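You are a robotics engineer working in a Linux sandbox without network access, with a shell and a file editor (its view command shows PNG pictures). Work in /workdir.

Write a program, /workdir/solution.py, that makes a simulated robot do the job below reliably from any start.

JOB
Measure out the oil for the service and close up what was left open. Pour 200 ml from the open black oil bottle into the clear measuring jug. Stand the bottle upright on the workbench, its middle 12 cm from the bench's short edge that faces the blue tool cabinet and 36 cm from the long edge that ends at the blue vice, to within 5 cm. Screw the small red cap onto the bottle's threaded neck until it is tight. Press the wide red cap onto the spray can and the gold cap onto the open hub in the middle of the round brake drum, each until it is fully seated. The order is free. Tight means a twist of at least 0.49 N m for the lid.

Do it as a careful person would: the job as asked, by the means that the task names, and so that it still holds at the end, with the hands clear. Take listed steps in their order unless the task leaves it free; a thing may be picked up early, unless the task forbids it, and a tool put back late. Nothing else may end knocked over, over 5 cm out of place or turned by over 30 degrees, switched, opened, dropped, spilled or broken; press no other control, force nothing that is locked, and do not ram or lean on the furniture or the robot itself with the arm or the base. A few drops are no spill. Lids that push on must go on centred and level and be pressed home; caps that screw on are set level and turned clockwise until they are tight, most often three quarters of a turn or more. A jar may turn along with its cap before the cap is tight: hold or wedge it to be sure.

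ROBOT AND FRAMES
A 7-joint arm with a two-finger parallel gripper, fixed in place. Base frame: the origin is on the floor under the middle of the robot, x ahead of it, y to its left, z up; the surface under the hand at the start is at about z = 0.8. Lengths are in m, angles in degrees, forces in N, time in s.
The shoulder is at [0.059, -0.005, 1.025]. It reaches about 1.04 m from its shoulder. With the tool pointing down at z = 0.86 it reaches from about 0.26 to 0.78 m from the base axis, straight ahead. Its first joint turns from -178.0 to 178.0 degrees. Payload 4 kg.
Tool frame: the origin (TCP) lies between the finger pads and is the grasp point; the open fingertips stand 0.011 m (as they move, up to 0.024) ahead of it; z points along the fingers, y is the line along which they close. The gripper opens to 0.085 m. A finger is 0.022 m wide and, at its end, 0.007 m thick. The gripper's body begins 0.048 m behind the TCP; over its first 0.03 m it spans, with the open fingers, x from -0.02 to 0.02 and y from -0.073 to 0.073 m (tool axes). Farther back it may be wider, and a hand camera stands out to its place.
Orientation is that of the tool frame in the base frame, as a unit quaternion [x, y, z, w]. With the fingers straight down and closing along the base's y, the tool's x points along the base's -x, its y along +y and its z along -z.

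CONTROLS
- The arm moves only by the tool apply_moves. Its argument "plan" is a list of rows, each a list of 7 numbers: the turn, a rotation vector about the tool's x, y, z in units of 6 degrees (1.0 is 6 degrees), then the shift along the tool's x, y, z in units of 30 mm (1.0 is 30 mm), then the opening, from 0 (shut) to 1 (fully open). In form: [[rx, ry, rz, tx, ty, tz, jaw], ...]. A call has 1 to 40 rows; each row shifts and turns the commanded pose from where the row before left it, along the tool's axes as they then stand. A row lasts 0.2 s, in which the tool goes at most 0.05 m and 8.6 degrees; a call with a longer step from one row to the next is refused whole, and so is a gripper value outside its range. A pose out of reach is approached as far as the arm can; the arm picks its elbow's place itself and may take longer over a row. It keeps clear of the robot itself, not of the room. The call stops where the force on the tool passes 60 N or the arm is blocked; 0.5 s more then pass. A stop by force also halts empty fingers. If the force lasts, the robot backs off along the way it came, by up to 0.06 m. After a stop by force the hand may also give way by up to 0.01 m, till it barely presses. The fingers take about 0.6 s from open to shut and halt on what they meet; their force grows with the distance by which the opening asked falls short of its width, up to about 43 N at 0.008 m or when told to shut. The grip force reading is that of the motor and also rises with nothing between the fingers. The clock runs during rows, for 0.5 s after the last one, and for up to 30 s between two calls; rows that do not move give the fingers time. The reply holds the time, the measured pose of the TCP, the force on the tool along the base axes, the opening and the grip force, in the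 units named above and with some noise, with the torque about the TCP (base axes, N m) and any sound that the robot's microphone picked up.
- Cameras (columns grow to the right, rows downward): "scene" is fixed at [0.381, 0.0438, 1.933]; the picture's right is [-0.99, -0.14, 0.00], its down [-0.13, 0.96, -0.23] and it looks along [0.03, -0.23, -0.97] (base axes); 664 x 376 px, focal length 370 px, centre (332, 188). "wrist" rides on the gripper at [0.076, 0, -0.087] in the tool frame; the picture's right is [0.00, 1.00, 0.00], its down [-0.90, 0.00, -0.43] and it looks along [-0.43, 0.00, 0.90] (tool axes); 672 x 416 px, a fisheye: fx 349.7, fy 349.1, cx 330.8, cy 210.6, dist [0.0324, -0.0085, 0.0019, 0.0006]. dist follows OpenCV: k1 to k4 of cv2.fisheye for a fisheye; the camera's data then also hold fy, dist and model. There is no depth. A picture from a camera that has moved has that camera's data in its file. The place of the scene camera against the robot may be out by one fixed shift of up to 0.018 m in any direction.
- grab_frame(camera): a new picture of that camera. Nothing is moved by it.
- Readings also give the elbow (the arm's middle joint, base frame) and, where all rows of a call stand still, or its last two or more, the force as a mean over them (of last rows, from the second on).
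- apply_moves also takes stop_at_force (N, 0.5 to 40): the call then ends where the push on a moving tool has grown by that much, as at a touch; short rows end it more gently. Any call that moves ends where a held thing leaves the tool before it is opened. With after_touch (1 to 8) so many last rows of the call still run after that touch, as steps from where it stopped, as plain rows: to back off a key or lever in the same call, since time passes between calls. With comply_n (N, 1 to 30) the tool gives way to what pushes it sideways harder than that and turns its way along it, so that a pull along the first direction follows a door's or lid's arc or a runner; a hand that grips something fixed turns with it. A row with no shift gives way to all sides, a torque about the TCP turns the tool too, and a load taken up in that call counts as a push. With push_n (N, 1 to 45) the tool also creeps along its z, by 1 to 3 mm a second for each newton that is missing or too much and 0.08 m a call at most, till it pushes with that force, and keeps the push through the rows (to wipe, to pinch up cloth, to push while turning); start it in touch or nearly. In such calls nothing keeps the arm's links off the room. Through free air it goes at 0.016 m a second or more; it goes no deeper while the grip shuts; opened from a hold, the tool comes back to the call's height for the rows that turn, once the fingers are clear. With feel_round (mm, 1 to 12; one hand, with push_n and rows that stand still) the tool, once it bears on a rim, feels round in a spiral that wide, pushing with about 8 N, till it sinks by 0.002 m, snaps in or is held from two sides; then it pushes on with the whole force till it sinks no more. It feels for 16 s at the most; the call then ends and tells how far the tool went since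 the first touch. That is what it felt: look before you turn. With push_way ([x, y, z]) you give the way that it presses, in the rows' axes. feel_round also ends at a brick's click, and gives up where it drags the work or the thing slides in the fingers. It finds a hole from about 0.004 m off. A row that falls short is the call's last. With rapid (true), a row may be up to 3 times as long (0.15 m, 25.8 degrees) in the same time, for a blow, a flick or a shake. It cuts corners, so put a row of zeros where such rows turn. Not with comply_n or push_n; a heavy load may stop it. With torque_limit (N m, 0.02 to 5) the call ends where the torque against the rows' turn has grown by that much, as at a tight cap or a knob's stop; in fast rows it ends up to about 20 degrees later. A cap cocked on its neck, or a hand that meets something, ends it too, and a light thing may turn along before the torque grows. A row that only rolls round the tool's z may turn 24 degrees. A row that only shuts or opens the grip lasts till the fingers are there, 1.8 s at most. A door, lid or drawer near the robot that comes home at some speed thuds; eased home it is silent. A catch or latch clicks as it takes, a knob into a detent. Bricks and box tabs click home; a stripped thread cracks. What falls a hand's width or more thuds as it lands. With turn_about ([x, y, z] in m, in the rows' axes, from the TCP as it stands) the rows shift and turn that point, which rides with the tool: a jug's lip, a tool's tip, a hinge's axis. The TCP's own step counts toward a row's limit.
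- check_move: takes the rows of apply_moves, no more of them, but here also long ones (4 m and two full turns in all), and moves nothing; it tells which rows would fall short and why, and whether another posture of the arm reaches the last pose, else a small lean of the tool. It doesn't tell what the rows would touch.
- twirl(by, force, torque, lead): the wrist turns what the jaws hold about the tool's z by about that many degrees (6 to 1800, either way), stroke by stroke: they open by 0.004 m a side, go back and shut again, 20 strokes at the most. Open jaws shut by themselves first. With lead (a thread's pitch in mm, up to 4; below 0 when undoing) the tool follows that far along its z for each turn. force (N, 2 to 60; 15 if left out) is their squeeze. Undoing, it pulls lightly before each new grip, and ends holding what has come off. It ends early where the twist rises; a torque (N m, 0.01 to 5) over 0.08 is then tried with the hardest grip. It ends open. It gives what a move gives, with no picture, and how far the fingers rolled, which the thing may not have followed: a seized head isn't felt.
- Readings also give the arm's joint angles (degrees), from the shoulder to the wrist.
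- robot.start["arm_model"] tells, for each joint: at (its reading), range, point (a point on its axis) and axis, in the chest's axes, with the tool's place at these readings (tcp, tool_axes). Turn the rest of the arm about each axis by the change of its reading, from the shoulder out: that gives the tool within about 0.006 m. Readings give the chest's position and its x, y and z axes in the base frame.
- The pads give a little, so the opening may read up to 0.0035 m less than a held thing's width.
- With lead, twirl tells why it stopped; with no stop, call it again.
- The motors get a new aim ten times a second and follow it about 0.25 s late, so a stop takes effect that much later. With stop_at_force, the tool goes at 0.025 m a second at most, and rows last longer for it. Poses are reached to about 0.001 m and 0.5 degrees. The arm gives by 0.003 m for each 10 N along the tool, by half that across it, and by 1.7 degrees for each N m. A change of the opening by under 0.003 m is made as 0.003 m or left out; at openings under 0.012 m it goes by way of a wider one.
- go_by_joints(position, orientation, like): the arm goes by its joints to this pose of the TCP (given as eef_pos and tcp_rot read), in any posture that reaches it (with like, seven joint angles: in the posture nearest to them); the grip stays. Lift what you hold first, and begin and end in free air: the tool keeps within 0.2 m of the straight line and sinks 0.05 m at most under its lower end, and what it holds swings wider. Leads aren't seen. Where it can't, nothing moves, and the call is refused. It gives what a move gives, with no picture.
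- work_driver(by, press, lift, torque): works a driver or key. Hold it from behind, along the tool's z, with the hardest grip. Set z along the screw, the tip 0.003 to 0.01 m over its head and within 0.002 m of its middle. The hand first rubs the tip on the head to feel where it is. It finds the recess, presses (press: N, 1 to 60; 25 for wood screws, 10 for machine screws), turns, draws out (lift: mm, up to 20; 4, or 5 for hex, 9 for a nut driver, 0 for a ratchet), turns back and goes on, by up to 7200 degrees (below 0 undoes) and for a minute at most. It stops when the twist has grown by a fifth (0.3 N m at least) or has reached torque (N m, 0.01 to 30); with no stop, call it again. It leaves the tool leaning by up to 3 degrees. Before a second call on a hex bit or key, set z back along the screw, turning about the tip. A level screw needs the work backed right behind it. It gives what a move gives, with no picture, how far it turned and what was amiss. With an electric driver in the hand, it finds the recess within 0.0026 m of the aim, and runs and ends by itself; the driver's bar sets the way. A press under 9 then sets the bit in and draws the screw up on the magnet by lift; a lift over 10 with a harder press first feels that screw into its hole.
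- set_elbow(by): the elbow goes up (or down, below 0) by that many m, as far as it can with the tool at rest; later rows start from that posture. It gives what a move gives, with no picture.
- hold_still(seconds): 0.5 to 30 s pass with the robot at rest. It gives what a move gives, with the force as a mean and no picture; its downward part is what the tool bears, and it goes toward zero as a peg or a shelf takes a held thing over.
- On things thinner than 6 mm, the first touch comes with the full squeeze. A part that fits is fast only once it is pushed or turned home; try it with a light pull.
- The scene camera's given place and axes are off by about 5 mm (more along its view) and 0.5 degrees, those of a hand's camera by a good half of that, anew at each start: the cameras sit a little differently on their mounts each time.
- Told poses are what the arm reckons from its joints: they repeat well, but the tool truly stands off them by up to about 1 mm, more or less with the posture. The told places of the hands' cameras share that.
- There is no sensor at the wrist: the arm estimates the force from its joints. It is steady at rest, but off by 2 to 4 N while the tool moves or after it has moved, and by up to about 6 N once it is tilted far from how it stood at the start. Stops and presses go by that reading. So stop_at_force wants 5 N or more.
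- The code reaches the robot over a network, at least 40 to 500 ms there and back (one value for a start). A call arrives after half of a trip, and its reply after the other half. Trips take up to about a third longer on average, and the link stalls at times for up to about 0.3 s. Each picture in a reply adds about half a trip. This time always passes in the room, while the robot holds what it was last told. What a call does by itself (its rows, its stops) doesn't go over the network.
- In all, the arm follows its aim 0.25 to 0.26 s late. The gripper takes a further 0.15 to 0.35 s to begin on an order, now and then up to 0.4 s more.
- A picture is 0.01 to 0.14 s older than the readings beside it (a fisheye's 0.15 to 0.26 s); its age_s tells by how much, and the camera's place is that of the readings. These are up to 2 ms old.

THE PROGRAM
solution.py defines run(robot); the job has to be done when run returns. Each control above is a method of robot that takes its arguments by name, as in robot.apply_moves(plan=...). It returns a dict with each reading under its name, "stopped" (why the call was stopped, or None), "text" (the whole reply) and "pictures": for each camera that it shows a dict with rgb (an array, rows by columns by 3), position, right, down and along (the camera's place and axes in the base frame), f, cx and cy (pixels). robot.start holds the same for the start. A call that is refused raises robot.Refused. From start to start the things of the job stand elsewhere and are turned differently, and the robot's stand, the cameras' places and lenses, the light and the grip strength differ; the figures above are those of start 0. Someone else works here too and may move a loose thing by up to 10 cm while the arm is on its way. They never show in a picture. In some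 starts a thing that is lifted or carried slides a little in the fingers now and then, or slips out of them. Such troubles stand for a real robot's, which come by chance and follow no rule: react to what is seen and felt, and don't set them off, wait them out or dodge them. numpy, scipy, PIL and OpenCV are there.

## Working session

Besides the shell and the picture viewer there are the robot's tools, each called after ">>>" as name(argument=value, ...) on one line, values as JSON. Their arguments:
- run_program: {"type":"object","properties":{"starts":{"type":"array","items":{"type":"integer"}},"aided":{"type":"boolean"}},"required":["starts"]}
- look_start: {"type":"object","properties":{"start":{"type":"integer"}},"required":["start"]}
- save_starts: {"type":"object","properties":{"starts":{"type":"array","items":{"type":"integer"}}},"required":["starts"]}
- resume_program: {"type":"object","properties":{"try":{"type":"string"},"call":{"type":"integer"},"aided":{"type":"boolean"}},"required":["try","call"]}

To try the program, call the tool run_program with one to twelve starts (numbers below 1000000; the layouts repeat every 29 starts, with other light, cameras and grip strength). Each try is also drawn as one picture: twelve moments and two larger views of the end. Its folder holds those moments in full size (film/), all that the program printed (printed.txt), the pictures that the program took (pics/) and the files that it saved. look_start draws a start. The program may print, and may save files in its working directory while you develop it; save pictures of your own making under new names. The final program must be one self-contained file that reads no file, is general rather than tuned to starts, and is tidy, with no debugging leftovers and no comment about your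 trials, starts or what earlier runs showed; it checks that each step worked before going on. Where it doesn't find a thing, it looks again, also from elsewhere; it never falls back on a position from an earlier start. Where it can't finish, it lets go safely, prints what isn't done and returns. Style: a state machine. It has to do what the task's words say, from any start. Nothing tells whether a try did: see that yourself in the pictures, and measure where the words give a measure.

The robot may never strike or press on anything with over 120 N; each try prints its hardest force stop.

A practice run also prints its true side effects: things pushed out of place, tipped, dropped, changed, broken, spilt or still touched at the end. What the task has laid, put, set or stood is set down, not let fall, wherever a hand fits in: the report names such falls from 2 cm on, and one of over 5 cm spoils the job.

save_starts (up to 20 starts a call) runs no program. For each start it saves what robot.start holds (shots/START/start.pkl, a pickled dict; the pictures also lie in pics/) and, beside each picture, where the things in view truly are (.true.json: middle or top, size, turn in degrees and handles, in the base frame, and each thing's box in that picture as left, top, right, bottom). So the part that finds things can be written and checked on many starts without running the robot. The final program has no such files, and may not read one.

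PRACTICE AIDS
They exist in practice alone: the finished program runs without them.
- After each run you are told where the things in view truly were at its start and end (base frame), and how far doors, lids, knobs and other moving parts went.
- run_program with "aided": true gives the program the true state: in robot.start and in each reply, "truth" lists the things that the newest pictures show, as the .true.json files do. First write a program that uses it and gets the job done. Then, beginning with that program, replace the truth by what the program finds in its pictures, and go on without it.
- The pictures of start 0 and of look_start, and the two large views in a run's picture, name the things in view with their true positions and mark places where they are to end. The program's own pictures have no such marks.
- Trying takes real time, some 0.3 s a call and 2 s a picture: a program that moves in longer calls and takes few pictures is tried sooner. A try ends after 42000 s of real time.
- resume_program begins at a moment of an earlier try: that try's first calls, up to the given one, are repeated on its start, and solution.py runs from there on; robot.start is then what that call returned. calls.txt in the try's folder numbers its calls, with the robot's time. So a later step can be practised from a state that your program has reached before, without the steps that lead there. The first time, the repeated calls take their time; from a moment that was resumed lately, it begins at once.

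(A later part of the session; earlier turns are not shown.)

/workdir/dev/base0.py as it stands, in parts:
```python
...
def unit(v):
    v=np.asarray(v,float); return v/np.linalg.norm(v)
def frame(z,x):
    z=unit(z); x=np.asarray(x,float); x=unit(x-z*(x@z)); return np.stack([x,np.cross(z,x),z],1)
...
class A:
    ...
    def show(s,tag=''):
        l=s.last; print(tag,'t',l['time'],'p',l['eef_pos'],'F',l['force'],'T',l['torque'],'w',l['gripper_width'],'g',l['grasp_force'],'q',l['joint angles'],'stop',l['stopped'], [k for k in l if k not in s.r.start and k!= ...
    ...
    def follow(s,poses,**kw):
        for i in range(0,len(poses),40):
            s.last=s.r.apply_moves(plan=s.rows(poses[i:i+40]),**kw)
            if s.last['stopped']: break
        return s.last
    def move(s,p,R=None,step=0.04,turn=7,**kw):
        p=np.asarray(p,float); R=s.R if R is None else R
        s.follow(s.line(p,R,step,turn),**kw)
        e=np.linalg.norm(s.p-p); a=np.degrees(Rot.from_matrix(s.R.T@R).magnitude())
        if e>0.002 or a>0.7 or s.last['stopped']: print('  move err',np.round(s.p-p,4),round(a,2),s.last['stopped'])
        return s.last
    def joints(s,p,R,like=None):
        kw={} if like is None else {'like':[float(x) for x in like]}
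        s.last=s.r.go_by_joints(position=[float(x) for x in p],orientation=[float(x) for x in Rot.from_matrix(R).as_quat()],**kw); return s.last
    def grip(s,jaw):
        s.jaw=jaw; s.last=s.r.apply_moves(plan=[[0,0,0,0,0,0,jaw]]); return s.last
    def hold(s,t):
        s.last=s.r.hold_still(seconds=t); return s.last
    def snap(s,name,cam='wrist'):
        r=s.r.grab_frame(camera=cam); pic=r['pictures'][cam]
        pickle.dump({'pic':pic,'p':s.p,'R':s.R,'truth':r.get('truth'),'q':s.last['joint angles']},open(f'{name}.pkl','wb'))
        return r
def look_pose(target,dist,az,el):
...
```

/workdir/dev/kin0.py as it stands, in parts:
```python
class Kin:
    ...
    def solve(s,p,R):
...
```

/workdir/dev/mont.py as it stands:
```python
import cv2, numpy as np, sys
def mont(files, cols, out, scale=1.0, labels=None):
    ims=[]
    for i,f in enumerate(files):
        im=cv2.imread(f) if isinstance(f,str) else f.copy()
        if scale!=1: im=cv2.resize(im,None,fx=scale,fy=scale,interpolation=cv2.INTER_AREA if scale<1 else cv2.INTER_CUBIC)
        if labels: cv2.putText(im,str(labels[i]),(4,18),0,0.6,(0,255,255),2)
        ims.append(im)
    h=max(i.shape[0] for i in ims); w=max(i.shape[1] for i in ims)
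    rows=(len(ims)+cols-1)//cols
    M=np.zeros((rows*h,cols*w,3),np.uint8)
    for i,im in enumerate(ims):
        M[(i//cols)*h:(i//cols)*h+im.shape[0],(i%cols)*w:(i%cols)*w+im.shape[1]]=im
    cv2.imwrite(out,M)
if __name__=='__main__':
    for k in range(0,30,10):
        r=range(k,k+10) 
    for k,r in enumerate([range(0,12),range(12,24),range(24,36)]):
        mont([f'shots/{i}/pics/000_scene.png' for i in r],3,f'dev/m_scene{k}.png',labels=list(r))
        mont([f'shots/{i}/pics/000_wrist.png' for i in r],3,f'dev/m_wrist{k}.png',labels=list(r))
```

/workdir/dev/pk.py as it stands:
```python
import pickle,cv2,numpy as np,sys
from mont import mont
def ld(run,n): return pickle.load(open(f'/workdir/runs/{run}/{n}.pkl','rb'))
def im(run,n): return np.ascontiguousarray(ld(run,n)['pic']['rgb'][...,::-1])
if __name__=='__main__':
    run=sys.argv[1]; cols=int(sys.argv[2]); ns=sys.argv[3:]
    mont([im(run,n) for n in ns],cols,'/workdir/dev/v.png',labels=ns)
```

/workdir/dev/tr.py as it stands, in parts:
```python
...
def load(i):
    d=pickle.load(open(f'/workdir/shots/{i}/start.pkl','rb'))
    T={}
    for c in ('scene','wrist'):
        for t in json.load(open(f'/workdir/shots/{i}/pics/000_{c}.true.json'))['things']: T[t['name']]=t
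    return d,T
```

View /workdir/dev/v.png

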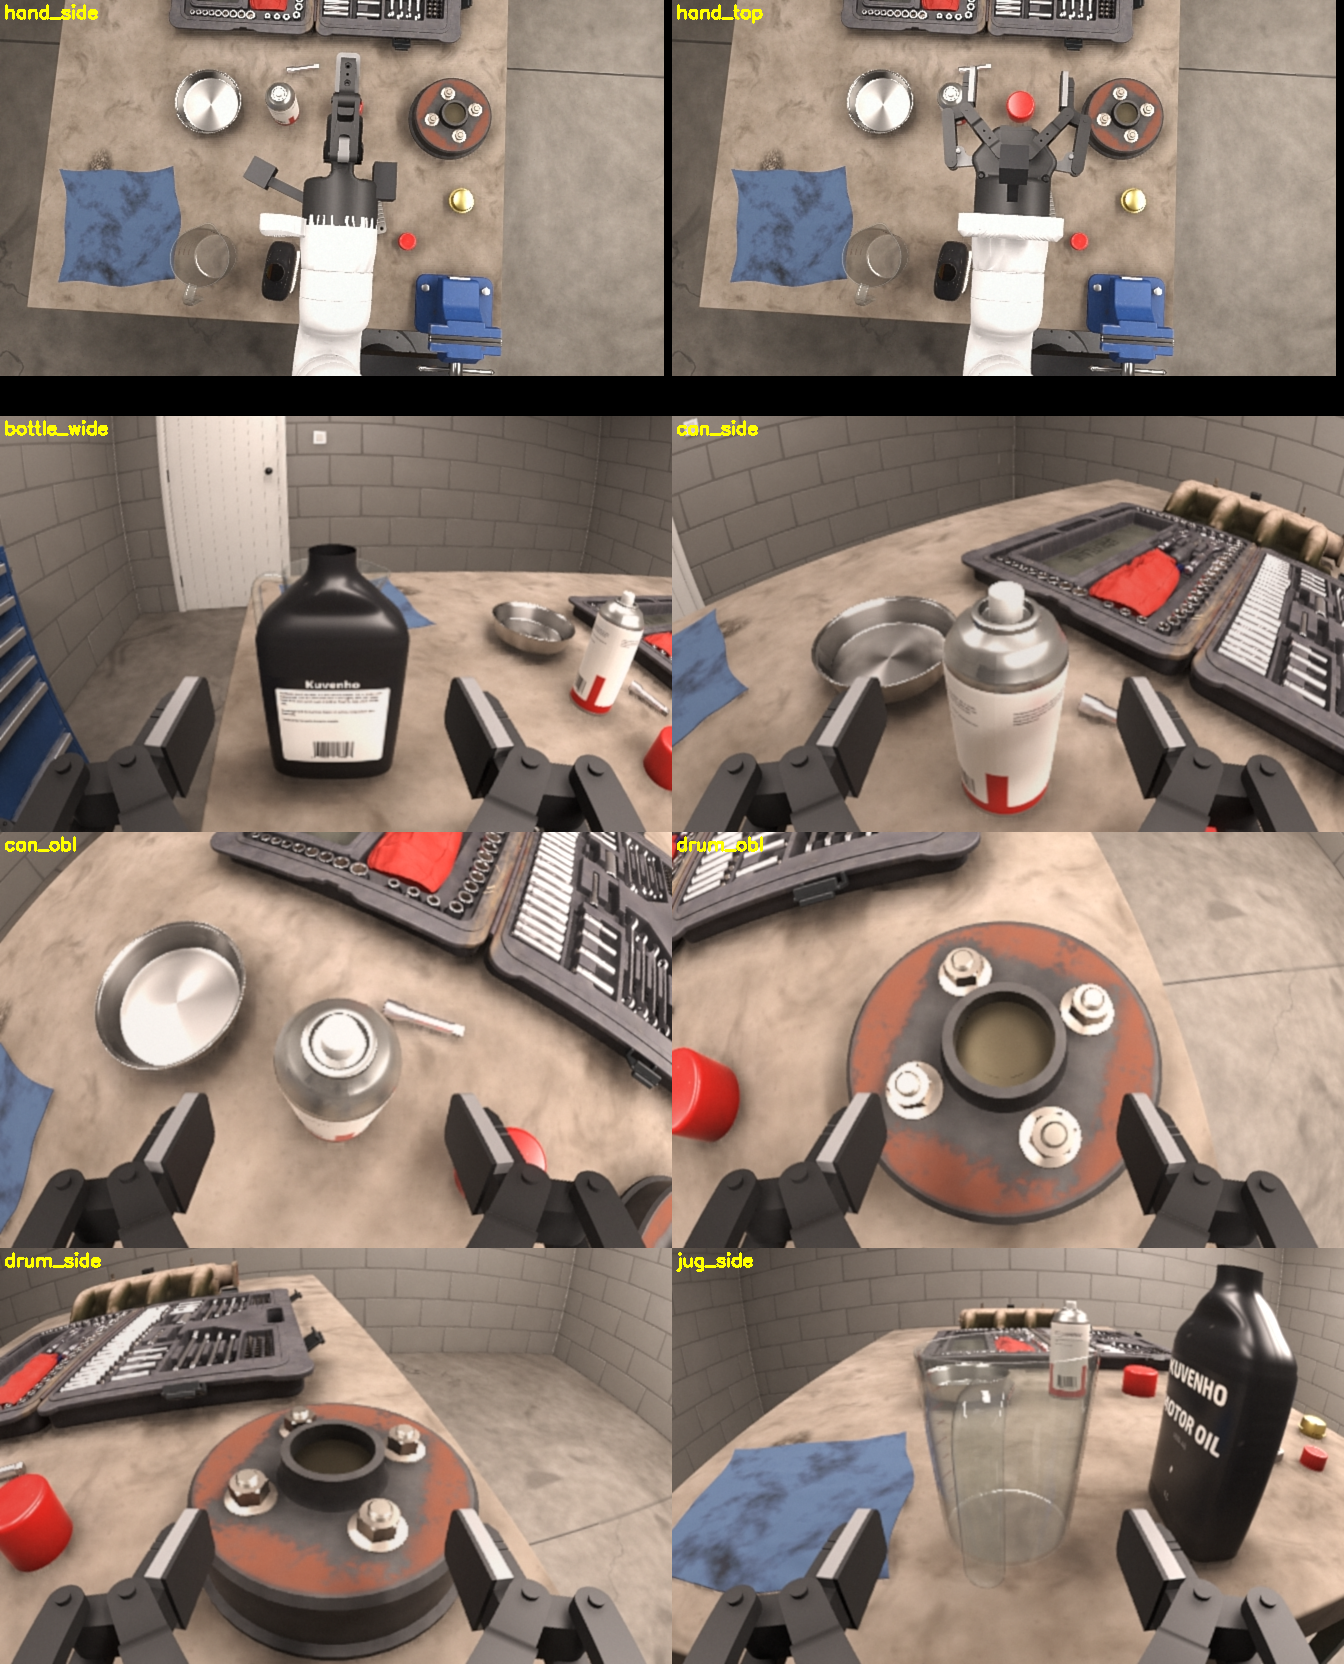

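```bash
cd /workdir && cat > dev/exp3.py <<'E'
def rot(axis,deg): return Rot.from_rotvec(unit(axis)*np.radians(deg)).as_matrix()
def lean(az,pitch):
    a,e=np.radians(az),np.radians(pitch)
    return frame([np.cos(a)*np.cos(e),np.sin(a)*np.cos(e),-np.sin(e)],[np.cos(a)*np.sin(e),np.sin(a)*np.sin(e),np.cos(e)])
def run(robot):
    a=A(robot); K=Kin(robot.start)
    def go(p,R,tag='',q=None):
        p=np.array(p,float); q=K.solve(p,R) if q is None else q; print(tag,'plan',None if q is None else np.round(q,1))
        if q is None: return False
        try: a.joints(p,R,q)
        except robot.Refused as e: print('refused',e); return False
        a.show('  at'); return True
    def bt(r):
        for t in r.get('truth') or []:
            if 'bottle' in t['name'] or 'jug' in t['name']: print('   ',{k:v for k,v in t.items() if k not in('size','box')})
    B=np.array([.354,.281,0.8]); J=np.array([.357,.444,0.8]); az=-7
    u=np.array([np.cos(np.radians(az)),np.sin(np.radians(az)),0]); Z=np.array([0,0,1.])
    go([0.5,0.0,1.25],lean(0,60),'a')
    go([0.45,0.3,1.25],lean(30,50),'b')
    R=lean(az,20); g=B-0.03*u+0.11*Z; pre=g-0.06*R[:,2]
    go(pre+[0.1,0.1,0.28],lean(15,40),'c')
    go(pre+[0,0,0.2],R,'d')
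    a.move(pre,R); a.show('pre'); a.hold(0.5); a.snap('pre')
    a.move(g,R,step=0.02); a.show('g'); a.hold(1); a.show('still')
    a.grip(0); a.hold(1); a.show('shut'); bt(a.snap('shut'))
    a.move(g+0.02*Z,R,step=0.01); a.hold(1); a.show('lift'); bt(a.snap('lift'))
    for k in range(3):
        a.last=robot.apply_moves(plan=[[0,0,0,0,0,0,0]]*3); a.show('zero'); 
    print(a.last['text'])
    a.move(g+0.2*Z,R,step=0.02); a.hold(1); a.show('up'); bt(a.snap('up'))
    def pose(psi,th,side):
        # bottle frame: u forward, v left, w up; tips toward -side*v
        Rb=rot(Z,psi)@rot([1,0,0],side*th)
        way=rot(Z,psi)@np.array([0,-side,0.])
        lipb=np.array([0,-side*0.016,0.223])
        h=np.interp(th,[0,30,50,70,100],[0.25,0.19,0.125,0.07,0.05])
        back=np.interp(th,[0,30,50,100],[0.12,0.05,0.015,0.015])
        lip=J+Z*(0.145+h*(1 if th>0 else 1))-way*back
        return lip+Rb@(np.array([-0.03,0,0.11])-lipb),Rb@lean(0,20)
    psi=25; side=-1
    a.move(*pose(psi,0,side),step=0.02,turn=4); a.show('over'); bt(a.snap('over')); a.snap('over_s','scene')
    a.follow([pose(psi,t,side) for t in range(2,42,2)]); a.show('40')
    for th in range(43,86,3):
        a.follow([pose(psi,t,side) for t in (th-2,th-1,th)])
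        out=[]
        for k in range(3):
            a.hold(1); out.append(a.last['force'])
        print(th,a.last['time'],out,a.last['mean force'],a.last['torque'],a.last['joint angles'],[l for l in a.last['text'].split('\n') if 'sound' in l or 'hear' in l])
        bt(a.snap(f's{th}','scene'))
    a.snap('tilted')
    a.follow([pose(psi,t,side) for t in range(82,-1,-2)]); a.show('back'); bt(a.snap('back'))
    a.move(g+0.2*Z,R,step=0.02,turn=4); a.move(g+0.01*Z,R,step=0.02); a.hold(1); a.show('low'); bt(a.snap('low'))
    a.move(g-0.01*Z,R,step=0.002,stop_at_force=6); a.show('down'); a.grip(1); a.move(pre,R); bt(a.snap('done'))
    a.move(pre+[0,0,0.2],R); a.move(pre+[0,0.17,0.2],R)
    a.move(*look_pose(J+[0,0,0.05],0.24,-5,28)); a.hold(0.5); a.snap('jug1')
    a.move(a.p+[0,0,0.2]); a.move(*look_pose(J+[0,0,0.05],0.24,80,50)); a.hold(0.5); a.snap('jug2')
E
cat dev/base0.py dev/kin0.py dev/exp3.py > solution.py
```

```text
(no output)
```

>>> run_program(starts=[4], aided=true)

```text
start 4: the program ran to its end; ended at 174 s after 121 calls; force stops 0; side effects: none; picture: runs/006_start4/film.png
truly, at the start (base frame, m): motor oil bottle middle [0.354, 0.281, 0.911], turned 173.0 degrees; measuring jug middle [0.357, 0.444, 0.872], turned 167.0 degrees; workbench top top [0.55, 0.33, 0.8], turned 180.0 degrees; penetrating oil can middle [0.715, 0.306, 0.881], turned 126.0 degrees; brake drum middle [0.718, -0.076, 0.834], turned 61.0 degrees; vice jaw middle [0.24, -0.1, 0.87], slid to -0.0 (shut 0.0, open 0.08); lid middle [0.43, 0.01, 0.811], turned 180.0 degrees; spark plug middle [0.49, 0.12, 0.843], turned -166.0 degrees; grease cap middle [0.53, -0.11, 0.815], turned 180.0 degrees; vice screw bar middle [0.165, -0.1, 0.846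], turned to -0.0 degrees (shut 0.0, open 200.0); mower cylinder head middle [0.49, 0.12, 0.818], turned -166.0 degrees; wheel nut middle [0.67, -0.09, 0.856], turned 61.0 degrees; wheel nut middle [0.704, -0.028, 0.856], turned 61.0 degrees
truly, at the end (base frame, m): motor oil bottle middle [0.353, 0.282, 0.911], turned 174.0 degrees; measuring jug middle [0.357, 0.444, 0.872], turned 167.0 degrees; workbench top top [0.55, 0.33, 0.8], turned 180.0 degrees; penetrating oil can middle [0.715, 0.306, 0.881], turned 126.0 degrees; brake drum middle [0.718, -0.076, 0.834], turned 61.0 degrees; shop rag middle [0.428, 0.666, 0.801], its own corners [[0.55, 0.822, 0.802], [0.291, 0.793, 0.802], [0.314, 0.529, 0.801], [0.572, 0.557, 0.803]], 100% lying open; spark plug middle [0.49, 0.12, 0.843], turned -166.0 degrees; mower cylinder head middle [0.49, 0.12, 0.818], turned -166.0 degrees
truly, parts that move: vice jaw slides from 0 (shut) to 80 (open) mm: -0 at the start, -0 to -0 on the way, -0 at the end; vice screw bar turns from 0 (shut) to 200 (open) degrees: -0 at the start, -0 to -0 on the way, -0 at the end
98.2] []
    {'name': 'motor oil bottle', 'centre': [0.411, 0.33, 1.007], 'yaw': -155.0, 'tilt': 82, 'foot_top_z': [0.963, 1.051]}
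    {'name': 'measuring jug', 'centre': [0.357, 0.444, 0.872], 'yaw': 167.0, 'tilt': 0, 'foot_top_z': [0.8, 0.945], 'handles': [[0.278, 0.461, 0.88]]}
85 140.0 [[-0.4, -3.1, -8.8], [-0.3, -3.1, -8.7], [-0.4, -3.1, -8.5]] [-0.36, -3.11, -8.56] [0.6, -0.34, 0.71] [94.5, 42.5, 10.6, 137.2, 98.4, 80.9, -94.9] []
    {'name': 'motor oil bottle', 'centre': [0.41, 0.33, 1.011], 'yaw': -155.0, 'tilt': 85, 'foot_top_z': [0.971, 1.05]}
    {'name': 'measuring jug', 'centre': [0.357, 0.444, 0.872], 'yaw': 167.0, 'tilt': 0, 'foot_top_z': [0.8, 0.945], 'handles': [[0.278, 0.461, 0.88]]}
back t 150.5 p [0.3866, 0.3083, 1.082] F [-0.6, -2.4, -9.5] T [0.67, -0.52, 0.52] w 0.0552 g 37.3 q [76.3, 1.7, 5.6, 142.8, 116.2, 48.4, -146.6] stop None ["joints allow a turn about the tool's z of"]
    {'name': 'motor oil bottle', 'centre': [0.417, 0.323, 1.079], 'yaw': -154.0, 'tilt': 4, 'foot_top_z': [0.964, 1.194]}
    {'name': 'measuring jug', 'centre': [0.357, 0.444, 0.872], 'yaw': 167.0, 'tilt': 0, 'foot_top_z': [0.8, 0.945], 'handles': [[0.278, 0.461, 0.88]]}
low t 157.2 p [0.3262, 0.2842, 0.9202] F [0.4, -3.4, -7.9] T [0.52, -0.23, 0.82] w 0.0552 g 36.8 q [93.1, 42.2, -1.0, 130.5, 76.5, 72.4, -172.6] stop None ['mean force']
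    {'name': 'motor oil bottle', 'centre': [0.359, 0.281, 0.918], 'yaw': 174.0, 'tilt': 3, 'foot_top_z': [0.803, 1.032]}
    {'name': 'measuring jug', 'centre': [0.357, 0.444, 0.872], 'yaw': 167.0, 'tilt': 0, 'foot_top_z': [0.8, 0.945], 'handles': [[0.278, 0.461, 0.88]]}
  move err [ 0.0009 -0.0003  0.0158] 0.6 stopped in row 5: the force on the tool changed by as much as was asked; the commanded pose now lies on the row's line, as far along as the tool got
down t 159.0 p [0.3251, 0.2844, 0.9158] F [2.2, -3.6, -5.6] T [0.53, -0.23, 0.8] w 0.0552 g 36.8 q [94.1, 43.2, 0.0, 130.5, 76.4, 71.9, -173.4] stop stopped in row 5: the force on the tool changed by as much as was asked; the commanded pose now lies on the row's line, as far along as the tool got ["joints allow a turn about the tool's z of", 'stopped in row 5']
    {'name': 'motor oil bottle', 'centre': [0.353, 0.282, 0.911], 'yaw': 174.0, 'tilt': 0, 'foot_top_z': [0.8, 1.023]}
    {'name': 'measuring jug', 'centre': [0.357, 0.444, 0.872], 'yaw': 167.0, 'tilt': 0, 'foot_top_z': [0.8, 0.945], 'handles': [[0.278, 0.461, 0.88]]}
  move err [-0.0571  0.0626  0.0824] 46.19 None
```

```bash
cd /workdir && grep -v "measuring jug" runs/006_start4/printed.txt | cut -c1-230 | head -90; python3 dev/pk.py 006_start4 3 shut over s55 s61 s67 s73 s79 s85 tilted back jug1 jug2
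```

```text
a plan [-0.2 -2.8  0.  79.4 -0.1 73.4  0.3]
  at t 7.5 p [0.5, 0.0006, 1.2499] F [-0.5, -3.4, -1.0] T [0.53, -0.33, 0.33] w 0.0851 g 0.1 q [-11.1, -2.7, -10.1, 79.3, -1.0, 73.2, 0.7] stop None []
b plan [ 42.2  -2.1  -0.2  84.5   9.3  58.7 -14.4]
  at t 10.7 p [0.4498, 0.3005, 1.2498] F [-0.1, -0.7, -1.4] T [0.6, -0.43, 0.32] w 0.0851 g 0.0 q [26.6, -1.7, -15.0, 84.1, 8.3, 58.5, -13.5] stop None []
c plan [ 77.1   3.7   0.8  92.7  48.3  64.  -75.7]
  at t 14.6 p [0.3683, 0.3919, 1.2102] F [2.3, -2.7, -3.1] T [0.86, -0.36, 0.53] w 0.0851 g 0.1 q [72.7, 4.0, -3.8, 92.3, 48.4, 64.6, -75.9] stop None []
d plan [ -71.8 -102.6   -5.   116.3  -63.8   99.8   10.7]
refused it found no way there; nothing moved
pre t 17.2 p [0.2688, 0.2906, 0.9302] F [0.5, -4.2, -3.9] T [0.51, -0.46, 0.93] w 0.0851 g 0.0 q [102.7, 40.9, -1.5, 128.2, 66.6, 75.3, -170.2] stop None ["joints allow a turn about the tool's z of"]
g t 19.7 p [0.3249, 0.2842, 0.909] F [-2.8, -3.6, -2.2] T [0.28, -0.46, 0.79] w 0.0851 g 0.1 q [95.8, 44.0, 2.3, 130.9, 76.9, 69.7, -174.1] stop None ["joints allow a turn about the tool's z of"]
still t 21.4 p [0.3245, 0.2844, 0.9094] F [-2.9, -3.6, -2.2] T [0.28, -0.45, 0.79] w 0.0851 g 0.1 q [95.9, 43.9, 2.2, 131.0, 76.9, 69.7, -174.1] stop None ['mean force']
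shut t 24.9 p [0.3243, 0.284, 0.9097] F [2.1, -2.7, -3.9] T [0.42, -0.71, 0.56] w 0.0552 g 37.2 q [96.0, 44.0, 2.3, 131.0, 76.8, 69.8, -174.4] stop None ['mean force']
    {'name': 'motor oil bottle', 'centre': [0.354, 0.281, 0.912], 'yaw': 174.0, 'tilt': 0, 'foot_top_z': [0.8, 1.023]}
lift t 28.0 p [0.3242, 0.2853, 0.9296] F [-0.9, -3.4, -9.6] T [0.43, -0.58, 0.54] w 0.0552 g 37.1 q [95.6, 40.0, 2.0, 130.8, 75.6, 70.6, -170.1] stop None ['mean force']
    {'name': 'motor oil bottle', 'centre': [0.354, 0.282, 0.931], 'yaw': 174.0, 'tilt': 0, 'foot_top_z': [0.819, 1.043]}
zero t 29.4 p [0.3241, 0.2853, 0.9296] F [-0.9, -3.4, -9.7] T [0.43, -0.58, 0.54] w 0.0552 g 37.2 q [95.6, 40.0, 2.0, 130.8, 75.6, 70.6, -170.1] stop None ['mean force', "joints allow a turn about the tool's z of"]
zero t 30.6 p [0.3241, 0.2853, 0.9296] F [-0.9, -3.4, -9.6] T [0.43, -0.57, 0.53] w 0.0552 g 36.6 q [95.6, 40.0, 2.0, 130.8, 75.6, 70.6, -170.1] stop None ['mean force', "joints allow a turn about the tool's z of"]
zero t 31.9 p [0.3241, 0.2853, 0.9296] F [-1.0, -3.4, -9.6] T [0.44, -0.57, 0.54] w 0.0552 g 37.6 q [95.6, 40.0, 2.0, 130.8, 75.6, 70.6, -170.1] stop None ['mean force', "joints allow a turn about the tool's z of"]
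time: 31.9
eef_pos: [0.3241, 0.2853, 0.9296]
tcp_rot: [0.819, -0.049, 0.571, 0.035]
force: [-1.0, -3.4, -9.6]
mean force: [-0.91, -3.39, -9.59]
torque: [0.44, -0.57, 0.54]
gripper_width: 0.0552
grasp_force: 37.6
joint angles: [95.6, 40.0, 2.0, 130.8, 75.6, 70.6, -170.1]
elbow: [0.0391, 0.27, 1.3471]
joints allow a turn about the tool's z of: [10.0, -350.0]
chest position: [0.0001, 0.0001, 1.0248]
chest axes: [[1.0, 0.0, -0.0001], [0.0, 1.0, -0.0001], [0.0001, 0.0001, 1.0]]
up t 36.1 p [0.324, 0.2847, 1.1094] F [-1.7, -2.8, -7.7] T [0.44, -0.06, 0.47] w 0.0552 g 37.0 q [94.3, 13.3, 0.3, 120.6, 67.7, 84.0, -134.6] stop None ['mean force']
    {'name': 'motor oil bottle', 'centre': [0.354, 0.282, 1.112], 'yaw': 173.0, 'tilt': 0, 'foot_top_z': [1.0, 1.224]}
over t 39.5 p [0.3878, 0.3086, 1.0829] F [-0.4, -3.0, -8.9] T [0.6, -0.49, 0.71] w 0.0552 g 36.9 q [78.3, 1.8, 7.7, 142.8, 116.7, 48.5, -146.1] stop None ["joints allow a turn about the tool's z of"]
    {'name': 'motor oil bottle', 'centre': [0.415, 0.322, 1.085], 'yaw': -154.0, 'tilt': 1, 'foot_top_z': [0.973, 1.197]}
40 t 45.3 p [0.3792, 0.3248, 1.0261] F [0.5, -2.3, -8.2] T [0.64, -0.23, 0.6] w 0.0552 g 37.8 q [87.3, 24.1, 4.4, 138.9, 103.0, 68.3, -121.8] stop None ["joints allow a turn about the tool's z of"]
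43 51.4 [[1.0, -2.7, -8.1], [0.9, -2.7, -8.2], [1.0, -2.6, -8.1]] [0.98, -2.66, -8.12] [0.62, -0.22, 0.86] [89.3, 26.7, 5.9, 138.6, 102.4, 69.5, -120.8] []
    {'name': 'motor oil bottle', 'centre': [0.405, 0.341, 1.022], 'yaw': -155.0, 'tilt': 43, 'foot_top_z': [0.921, 1.124]}
46 57.7 [[1.3, -3.7, -9.4], [1.3, -3.7, -9.5], [1.4, -3.7, -9.4]] [1.35, -3.71, -9.44] [0.65, -0.3, 1.02] [89.6, 28.3, 5.9, 138.0, 101.8, 70.1, -119.0] []
    {'name': 'motor oil bottle', 'centre': [0.405, 0.343, 1.017], 'yaw': -155.0, 'tilt': 46, 'foot_top_z': [0.918, 1.116]}
49 64.0 [[-0.7, -2.7, -7.5], [-0.7, -2.7, -7.5], [-0.7, -2.7, -7.4]] [-0.68, -2.74, -7.48] [0.7, -0.22, 0.78] [90.3, 30.2, 5.9, 137.3, 100.7, 71.3, -116.9] []
    {'name': 'motor oil bottle', 'centre': [0.403, 0.345, 1.012], 'yaw': -155.0, 'tilt': 49, 'foot_top_z': [0.917, 1.108]}
52 70.3 [[0.5, -3.2, -10.8], [0.5, -3.3, -10.7], [0.5, -3.2, -10.7]] [0.48, -3.21, -10.72] [0.71, -0.49, 0.84] [90.5, 31.8, 6.1, 137.4, 100.7, 72.3, -115.8] []
    {'name': 'motor oil bottle', 'centre': [0.405, 0.343, 1.009], 'yaw': -155.0, 'tilt': 52, 'foot_top_z': [0.917, 1.101]}
55 76.8 [[0.0, -3.3, -10.2], [0.0, -3.3, -10.1], [0.0, -3.3, -10.2]] [-0.02, -3.27, -10.19] [0.59, -0.42, 0.8] [90.8, 33.7, 6.4, 137.4, 100.4, 73.5, -115.1] []
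    {'name': 'motor oil bottle', 'centre': [0.406, 0.341, 1.005], 'yaw': -155.0, 'tilt': 55, 'foot_top_z': [0.917, 1.093]}
58 83.1 [[-0.9, -2.5, -8.6], [-0.9, -2.3, -8.7], [-0.9, -2.4, -8.7]] [-0.9, -2.42, -8.65] [0.43, -0.27, 0.64] [91.0, 34.6, 6.6, 137.9, 100.8, 74.2, -113.7] []
    {'name': 'motor oil bottle', 'centre': [0.406, 0.339, 1.003], 'yaw': -155.0, 'tilt': 58, 'foot_top_z': [0.919, 1.087]}
61 89.4 [[0.5, -1.8, -10.8], [0.5, -1.8, -10.9], [0.5, -1.8, -10.9]] [0.45, -1.82, -10.84] [0.6, -0.49, 0.57] [91.2, 36.6, 7.0, 137.7, 100.3, 75.3, -112.3] []
    {'name': 'motor oil bottle', 'centre': [0.408, 0.336, 1.0], 'yaw': -155.0, 'tilt': 61, 'foot_top_z': [0.92, 1.079]}
64 95.8 [[-3.2, -2.5, -9.5], [-3.3, -2.6, -9.4], [-3.3, -2.5, -9.4]] [-3.26, -2.5, -9.41] [0.61, -0.43, 0.82] [91.5, 38.0, 7.2, 137.5, 100.0, 76.1, -110.7] []
    {'name': 'motor oil bottle', 'centre': [0.408, 0.335, 0.997], 'yaw': -155.0, 'tilt': 64, 'foot_top_z': [0.921, 1.072]}
67 102.2 [[0.4, -4.5, -10.8], [0.4, -4.5, -10.7], [0.4, -4.5, -10.7]] [0.42, -4.52, -10.73] [0.69, -0.54, 0.97] [91.8, 39.7, 7.5, 138.2, 100.5, 77.4, -110.3] []
    {'name': 'motor oil bottle', 'centre': [0.409, 0.333, 0.994], 'yaw': -155.0, 'tilt': 67, 'foot_top_z': [0.924, 1.065]}
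70 108.5 [[-1.2, -2.5, -7.9], [-1.1, -2.6, -7.9], [-1.2, -2.5, -7.9]] [-1.17, -2.5, -7.89] [0.58, -0.33, 0.67] [92.8, 40.9, 8.9, 137.6, 99.7, 77.0, -108.1] []
    {'name': 'motor oil bottle', 'centre': [0.41, 0.332, 0.992], 'yaw': -155.0, 'tilt': 70, 'foot_top_z': [0.925, 1.058]}
73 114.8 [[-1.6, -3.0, -10.8], [-1.6, -3.0, -10.8], [-1.6, -2.9, -10.8]] [-1.56, -2.94, -10.8] [0.56, -0.67, 0.65] [93.3, 41.7, 9.3, 137.4, 99.3, 78.2, -105.9] []
    {'name': 'motor oil bottle', 'centre': [0.41, 0.331, 0.996], 'yaw': -155.0, 'tilt': 73, 'foot_top_z': [0.935, 1.056]}
76 121.1 [[0.3, -3.9, -8.7], [0.3, -3.8, -8.8], [0.2, -3.9, -8.7]] [0.23, -3.89, -8.72] [0.67, -0.52, 0.88] [93.5, 41.6, 9.5, 137.4, 99.0, 78.6, -102.7] []
    {'name': 'motor oil bottle', 'centre': [0.41, 0.331, 0.999], 'yaw': -155.0, 'tilt': 76, 'foot_top_z': [0.944, 1.055]}
79 127.4 [[1.0, -4.1, -10.8], [1.0, -4.0, -10.8], [1.1, -4.1, -10.9]] [1.02, -4.08, -10.84] [0.54, -0.64, 0.88] [93.8, 42.0, 9.9, 137.7, 99.2, 79.5, -100.8] []
    {'name': 'motor oil bottle', 'centre': [0.411, 0.329, 1.003], 'yaw': -155.0, 'tilt': 79, 'foot_top_z': [0.953, 1.054]}
82 133.7 [[0.2, -2.8, -11.9], [0.2, -2.8, -11.8], [0.3, -2.8, -11.8]] [0.2, -2.83, -11.85] [0.61, -0.71, 0.74] [94.2, 42.7, 10.4, 137.3, 98.8, 80.5, -98.2] []
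    {'name': 'motor oil bottle', 'centre': [0.411, 0.33, 1.007], 'yaw': -155.0, 'tilt': 82, 'foot_top_z': [0.963, 1.051]}
85 140.0 [[-0.4, -3.1, -8.8], [-0.3, -3.1, -8.7], [-0.4, -3.1, -8.5]] [-0.36, -3.11, -8.56] [0.6, -0.34, 0.71] [94.5, 42.5, 10.6, 137.2, 98.4, 80.9, -94.9] []
    {'name': 'motor oil bottle', 'centre': [0.41, 0.33, 1.011], 'yaw': -155.0, 'tilt': 85, 'foot_top_z': [0.971, 1.05]}
back t 150.5 p [0.3866, 0.3083, 1.082] F [-0.6, -2.4, -9.5] T [0.67, -0.52, 0.52] w 0.0552 g 37.3 q [76.3, 1.7, 5.6, 142.8, 116.2, 48.4, -146.6] stop None ["joints allow a turn about the tool's z of"]
    {'name': 'motor oil bottle', 'centre': [0.417, 0.323, 1.079], 'yaw': -154.0, 'tilt': 4, 'foot_top_z': [0.964, 1.194]}
low t 157.2 p [0.3262, 0.2842, 0.9202] F [0.4, -3.4, -7.9] T [0.52, -0.23, 0.82] w 0.0552 g 36.8 q [93.1, 42.2, -1.0, 130.5, 76.5, 72.4, -172.6] stop None ['mean force']
    {'name': 'motor oil bottle', 'centre': [0.359, 0.281, 0.918], 'yaw': 174.0, 'tilt': 3, 'foot_top_z': [0.803, 1.032]}
  move err [ 0.0009 -0.0003  0.0158] 0.6 stopped in row 5: the force on the tool changed by as much as was asked; the commanded pose now lies on the row's line, as far along as the tool got
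down t 159.0 p [0.3251, 0.2844, 0.9158] F [2.2, -3.6, -5.6] T [0.53, -0.23, 0.8] w 0.0552 g 36.8 q [94.1, 43.2, 0.0, 130.5, 76.4, 71.9, -173.4] stop stopped in row 5: the force on the tool changed by as much as was asked; the comm
    {'name': 'motor oil bottle', 'centre': [0.353, 0.282, 0.911], 'yaw': 174.0, 'tilt': 0, 'foot_top_z': [0.8, 1.023]}
  move err [-0.0571  0.0626  0.0824] 46.19 None
```

View /workdir/dev/v.png

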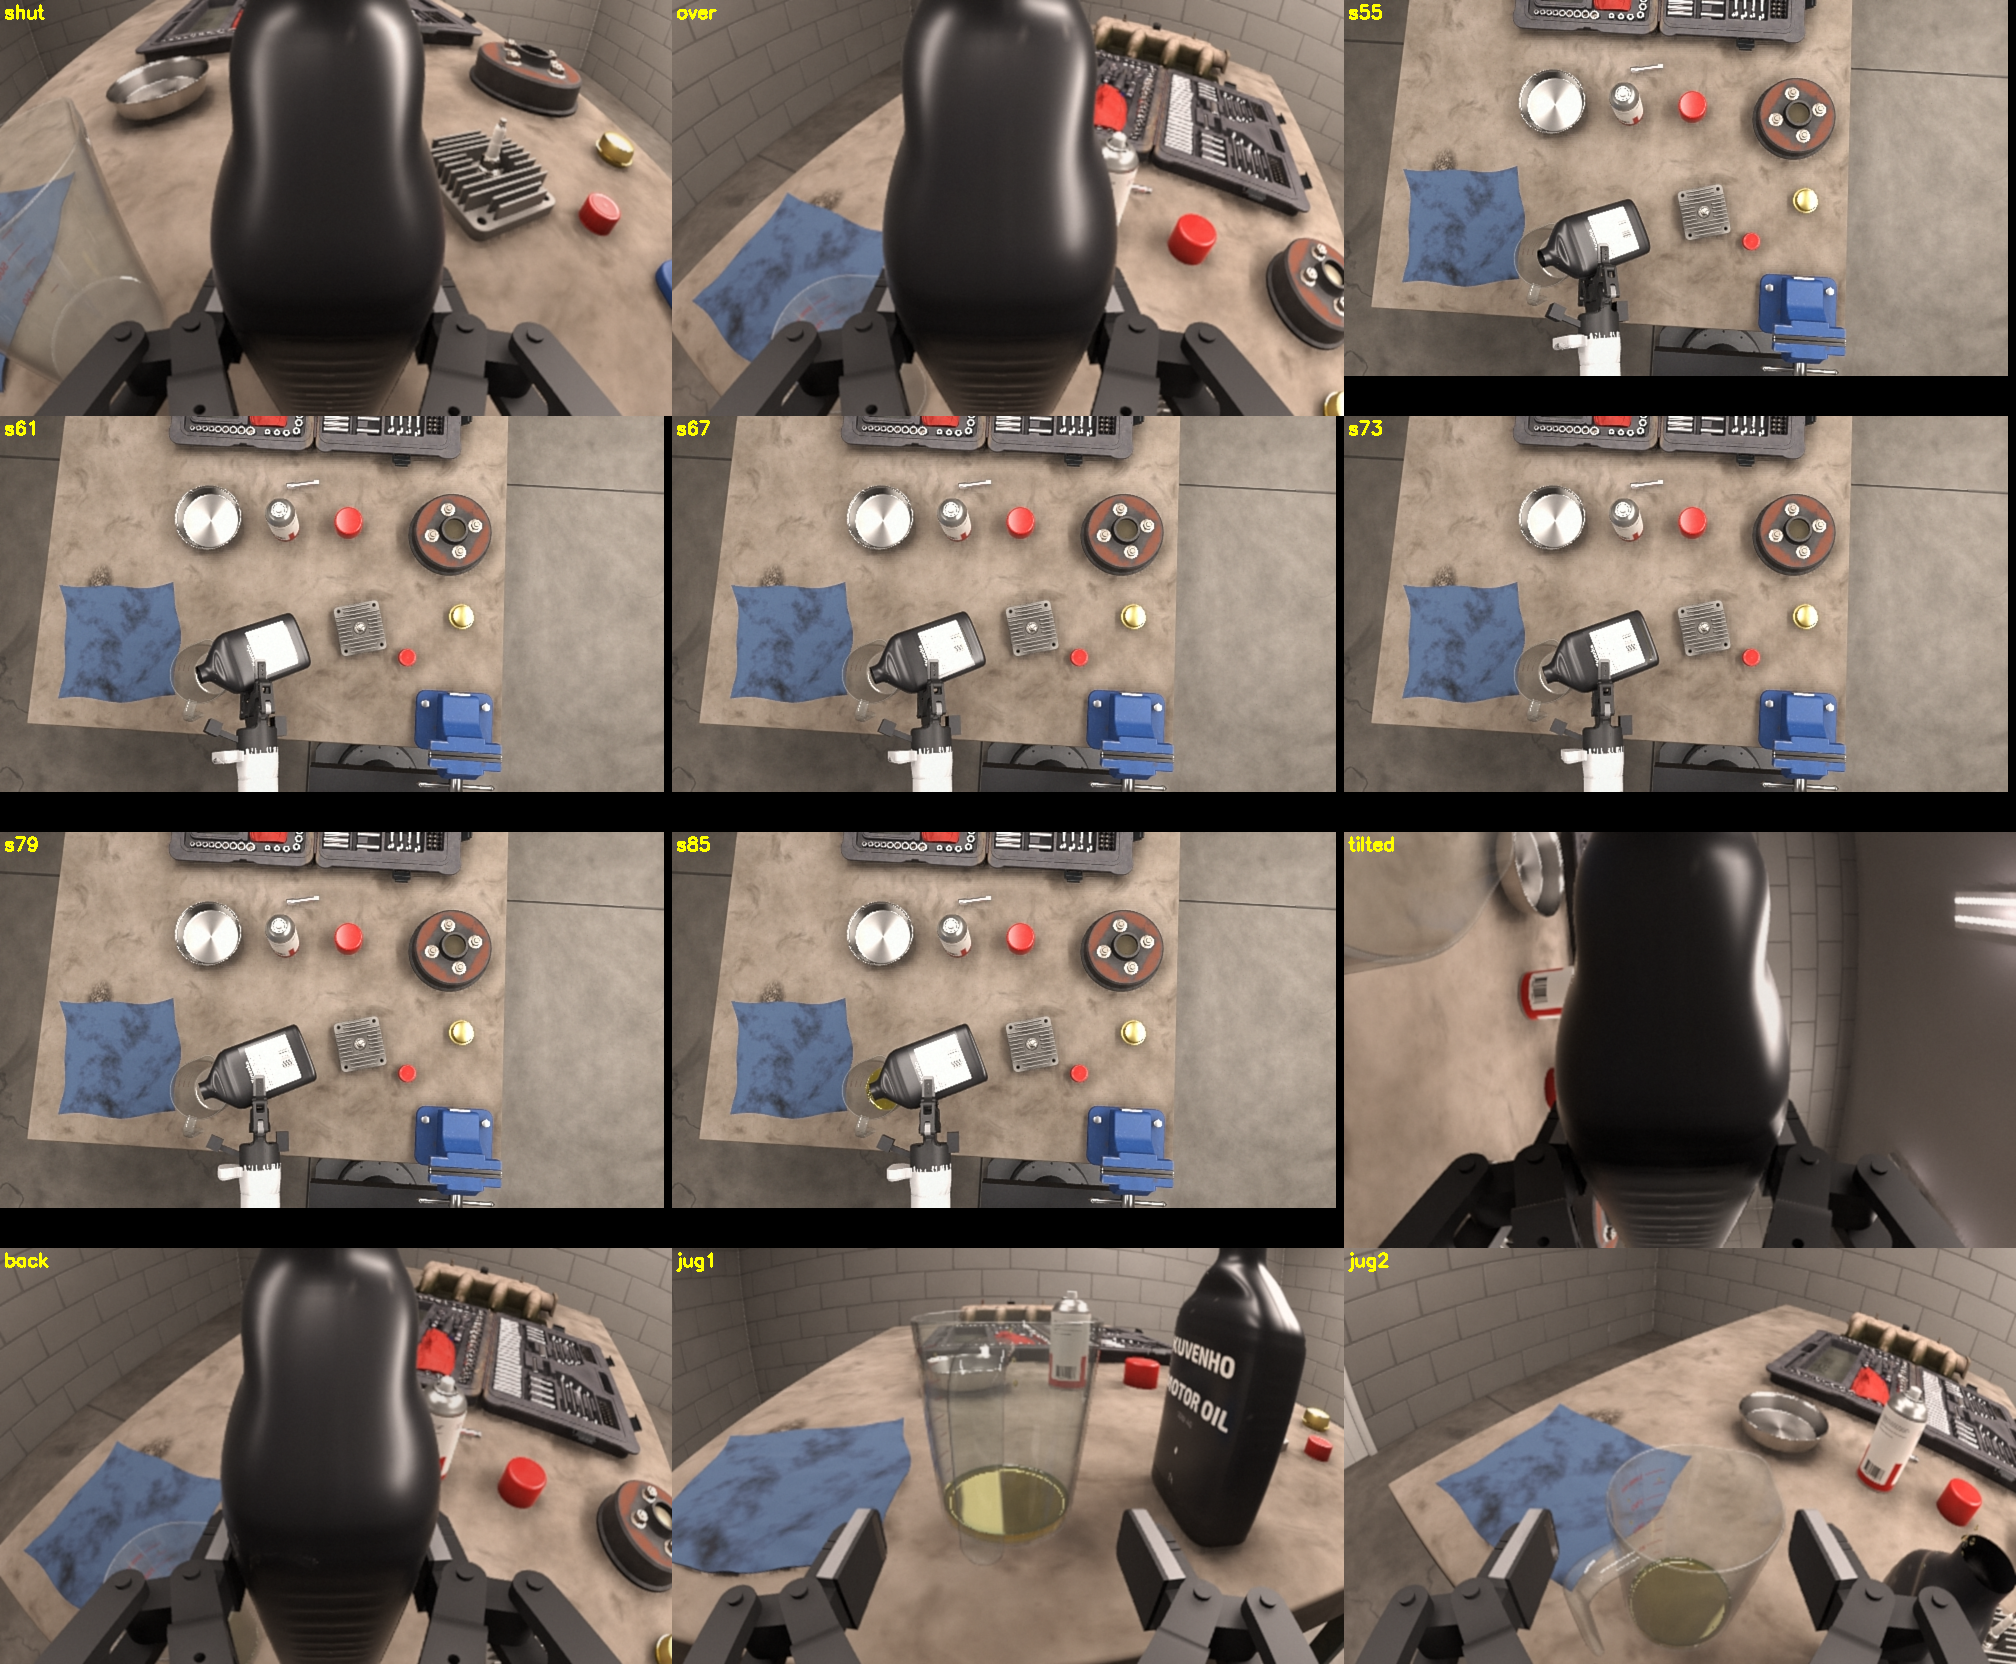

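```bash
cd /workdir && grep -n "" runs/006_start4/calls.txt | sed -n '84,112p' | cut -d: -f2 | tr '\n' ';'; python3 - <<'E'
s=open('/workdir/dev/exp3.py').read()
head=s[:s.index("    go([0.5,0.0,1.25]")]
pose=s[s.index("    def pose(psi"):s.index("    psi=25")]
body='''    R=lean(az,20); g=B-0.03*u+0.11*Z; pre=g-0.06*R[:,2]
    psi=25; side=-1; a.jaw=0; a.show('begin'); print(list(robot.start))
    for th,n in ((85,24),(88,20),(91,16)):
        a.follow([pose(psi,th,side)]); out=[(a.last['time'],a.last['force'][2])]
        for k in range(n):
            a.hold(0.5 if k<8 else 1.5); out.append((a.last['time'],a.last['mean force'][2],a.last['torque'][0]))
            if 'sound' in a.last['text'] : print(a.last['text'])
        print(th,out); a.snap(f's{th}','scene')
    a.follow([pose(psi,t,side) for t in range(85,-1,-3)]); a.show('back'); bt(a.snap('back'))
    a.move(g+0.2*Z,R,step=0.02,turn=4); a.move(g+0.01*Z,R,step=0.02); 
    a.move(g-0.01*Z,R,step=0.002,stop_at_force=6); a.show('down'); a.grip(1); a.move(pre,R); bt(a.snap('done'))
    a.move(pre+[0,0,0.2],R); a.move(pre+[0,0.17,0.2],R)
    a.move(*look_pose(J+[0,0,0.05],0.24,-5,28)); a.hold(0.5); a.snap('jug1'); a.show('j1')
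    a.move(*look_pose(J+[0,0,0.07],0.22,-35,28)); a.hold(0.5); a.snap('jug2'); a.show('j2')
    a.move(a.p+[0,0,0.25]); 
    go([0.35,0.45,1.2],lean(50,50))
    for i,(d,azi,el) in enumerate(((0.25,60,75),(0.2,70,62),(0.25,20,65),(0.3,60,95))):
        go(*look_pose(J+[0,0,0.09],d,azi,el)); a.hold(0.5); a.snap(f'top{i}')
'''
open('/workdir/dev/exp4.py','w').write(head.replace("K=Kin(robot.start)","K=Kin(pickle.load(open('/workdir/shots/4/start.pkl','rb')))")+pose+body)
E
cat dev/base0.py dev/kin0.py dev/exp4.py > solution.py
```

```text
84 121.2 s grab_frame;85 122.6 s apply_moves;86 124.2 s hold_still;87 125.8 s hold_still;88 127.4 s hold_still;89 127.6 s grab_frame;90 128.9 s apply_moves;91 130.5 s hold_still;92 132.1 s hold_still;93 133.7 s hold_still;94 133.9 s grab_frame;95 135.2 s apply_moves;96 136.8 s hold_still;97 138.4 s hold_still;98 140.0 s hold_still;99 140.2 s grab_frame;100 140.4 s grab_frame;101 149.1 s apply_moves;102 150.5 s apply_moves;103 150.6 s grab_frame;104 152.9 s apply_moves;105 155.6 s apply_moves;106 157.2 s hold_still;107 157.3 s grab_frame;108 159.0 s apply_moves;109 160.2 s apply_moves;110 161.3 s apply_moves;111 161.4 s grab_frame;112 163.7 s apply_moves;
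```

>>> resume_program(try="006_start4", call=94, aided=true)

```text
start 4: the program ran to its end; ended at 303 s after 96 calls; force stops 0; side effects: none; picture: runs/007_start4/film.png
truly, at the start (base frame, m): motor oil bottle middle [0.354, 0.281, 0.911], turned 173.0 degrees; measuring jug middle [0.357, 0.444, 0.872], turned 167.0 degrees; workbench top top [0.55, 0.33, 0.8], turned 180.0 degrees; penetrating oil can middle [0.715, 0.306, 0.881], turned 126.0 degrees; brake drum middle [0.718, -0.076, 0.834], turned 61.0 degrees; vice jaw middle [0.24, -0.1, 0.87], slid to -0.0 (shut 0.0, open 0.08); lid middle [0.43, 0.01, 0.811], turned 180.0 degrees; spark plug middle [0.49, 0.12, 0.843], turned -166.0 degrees; grease cap middle [0.53, -0.11, 0.815], turned 180.0 degrees; vice screw bar middle [0.165, -0.1, 0.846], turned to -0.0 degrees (shut 0.0, open 200.0); mower cylinder head middle [0.49, 0.12, 0.818], turned -166.0 degrees; wheel nut middle [0.67, -0.09, 0.856], turned 61.0 degrees; wheel nut middle [0.704, -0.028, 0.856], turned 61.0 degrees
truly, at the end (base frame, m): motor oil bottle middle [0.36, 0.274, 0.911], turned 150.0 degrees; measuring jug middle [0.362, 0.438, 0.872], turned 143.0 degrees; workbench top top [0.55, 0.33, 0.8], turned 180.0 degrees; penetrating oil can middle [0.715, 0.306, 0.881], turned 126.0 degrees; brake drum middle [0.718, -0.076, 0.834], turned 61.0 degrees; shop rag middle [0.428, 0.666, 0.801], its own corners [[0.55, 0.822, 0.802], [0.291, 0.793, 0.802], [0.314, 0.529, 0.801], [0.572, 0.557, 0.803]], 100% lying open; spark plug middle [0.49, 0.12, 0.843], turned -166.0 degrees; mower cylinder head middle [0.49, 0.12, 0.818], turned -166.0 degrees
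truly, parts that move: vice jaw slides from 0 (shut) to 80 (open) mm: -0 at the start, -0 to -0 on the way, -0 at the end; vice screw bar turns from 0 (shut) to 200 (open) degrees: -0 at the start, -0 to -0 on the way, -0 at the end
 ["joints allow a turn about the tool's z of"]
    {'name': 'motor oil bottle', 'centre': [0.418, 0.324, 1.079], 'yaw': -154.0, 'tilt': 3, 'foot_top_z': [0.965, 1.194]}
    {'name': 'measuring jug', 'centre': [0.357, 0.444, 0.872], 'yaw': 167.0, 'tilt': 0, 'foot_top_z': [0.8, 0.945], 'handles': [[0.278, 0.461, 0.88]]}
  move err [-0.0004 -0.0003  0.0135] 0.41 stopped in row 6: the force on the tool changed by as much as was asked; the commanded pose now lies on the row's line, as far along as the tool got
down t 253.7 p [0.3238, 0.2844, 0.9135] F [-0.5, -4.7, -2.2] T [0.45, -0.35, 1.0] w 0.0552 g 36.6 q [94.2, 43.5, -0.3, 130.6, 76.6, 71.9, -173.8] stop stopped in row 6: the force on the tool changed by as much as was asked; the commanded pose now lies on the row's line, as far along as the tool got ["joints allow a turn about the tool's z of", 'stopped in row 6']
    {'name': 'motor oil bottle', 'centre': [0.353, 0.282, 0.911], 'yaw': 174.0, 'tilt': 0, 'foot_top_z': [0.8, 1.023]}
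    {'name': 'measuring jug', 'centre': [0.357, 0.444, 0.872], 'yaw': 167.0, 'tilt': 0, 'foot_top_z': [0.8, 0.945], 'handles': [[0.278, 0.461, 0.88]]}
j1 t 262.9 p [0.2291, 0.4555, 0.8836] F [0.2, -3.5, -2.5] T [0.3, -0.58, 0.87] w 0.0851 g 0.1 q [103.8, 67.0, -3.4, 91.6, 71.4, 97.6, -160.9] stop None ['mean force']
j2 t 265.9 p [0.2669, 0.507, 0.8933] F [-0.9, -4.7, -2.7] T [-0.01, -0.39, 0.86] w 0.0851 g 0.0 q [98.6, 84.1, 17.4, 37.9, 50.7, 115.6, -125.4] stop None ['mean force']
 plan [ 61.5   3.3   0.3  88.    9.4  49.5 -14.8]
  at t 273.2 p [0.3504, 0.4501, 1.1998] F [0.1, -2.7, -3.6] T [0.96, -0.36, 0.32] w 0.0851 g 0.0 q [62.2, 3.5, 1.0, 87.9, 9.6, 49.8, -14.9] stop None []
 plan [ 50.6   2.9  -1.7 125.2 -23.2  12.6  28.7]
  at t 276.2 p [0.3238, 0.3868, 1.0155] F [0.9, 1.5, -1.4] T [0.38, -0.1, 0.23] w 0.0851 g 0.2 q [49.9, 2.9, -2.5, 125.5, -22.9, 12.1, 28.1] stop None []
 plan [ 35.5  16.4  -2.3 141.2  46.6 -35.7 -19.5]
  at t 281.8 p [0.332, 0.38, 0.9566] F [0.5, 0.6, 7.7] T [-0.21, 0.02, 0.39] w 0.0851 g 0.1 q [33.5, 14.8, -7.0, 139.8, 46.0, -30.0, -20.5] stop None []
 plan [  89.4   16.3   -2.5  120.6 -108.8  -51.5   56.4]
  at t 291.9 p [0.2759, 0.414, 1.0031] F [0.5, -1.8, -3.4] T [0.5, -0.21, 0.38] w 0.0851 g 0.0 q [85.6, 16.3, -6.9, 120.8, -107.6, -52.3, 55.5] stop None []
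 plan [54.7 14.2 -0.2 87.2 -2.  58.1  5.8]
  at t 301.7 p [0.35, 0.4313, 1.0808] F [3.4, -0.3, -2.2] T [0.31, 0.2, 0.35] w 0.0851 g 0.1 q [54.5, 14.1, -0.4, 87.4, -2.0, 57.9, 5.8] stop None []
```

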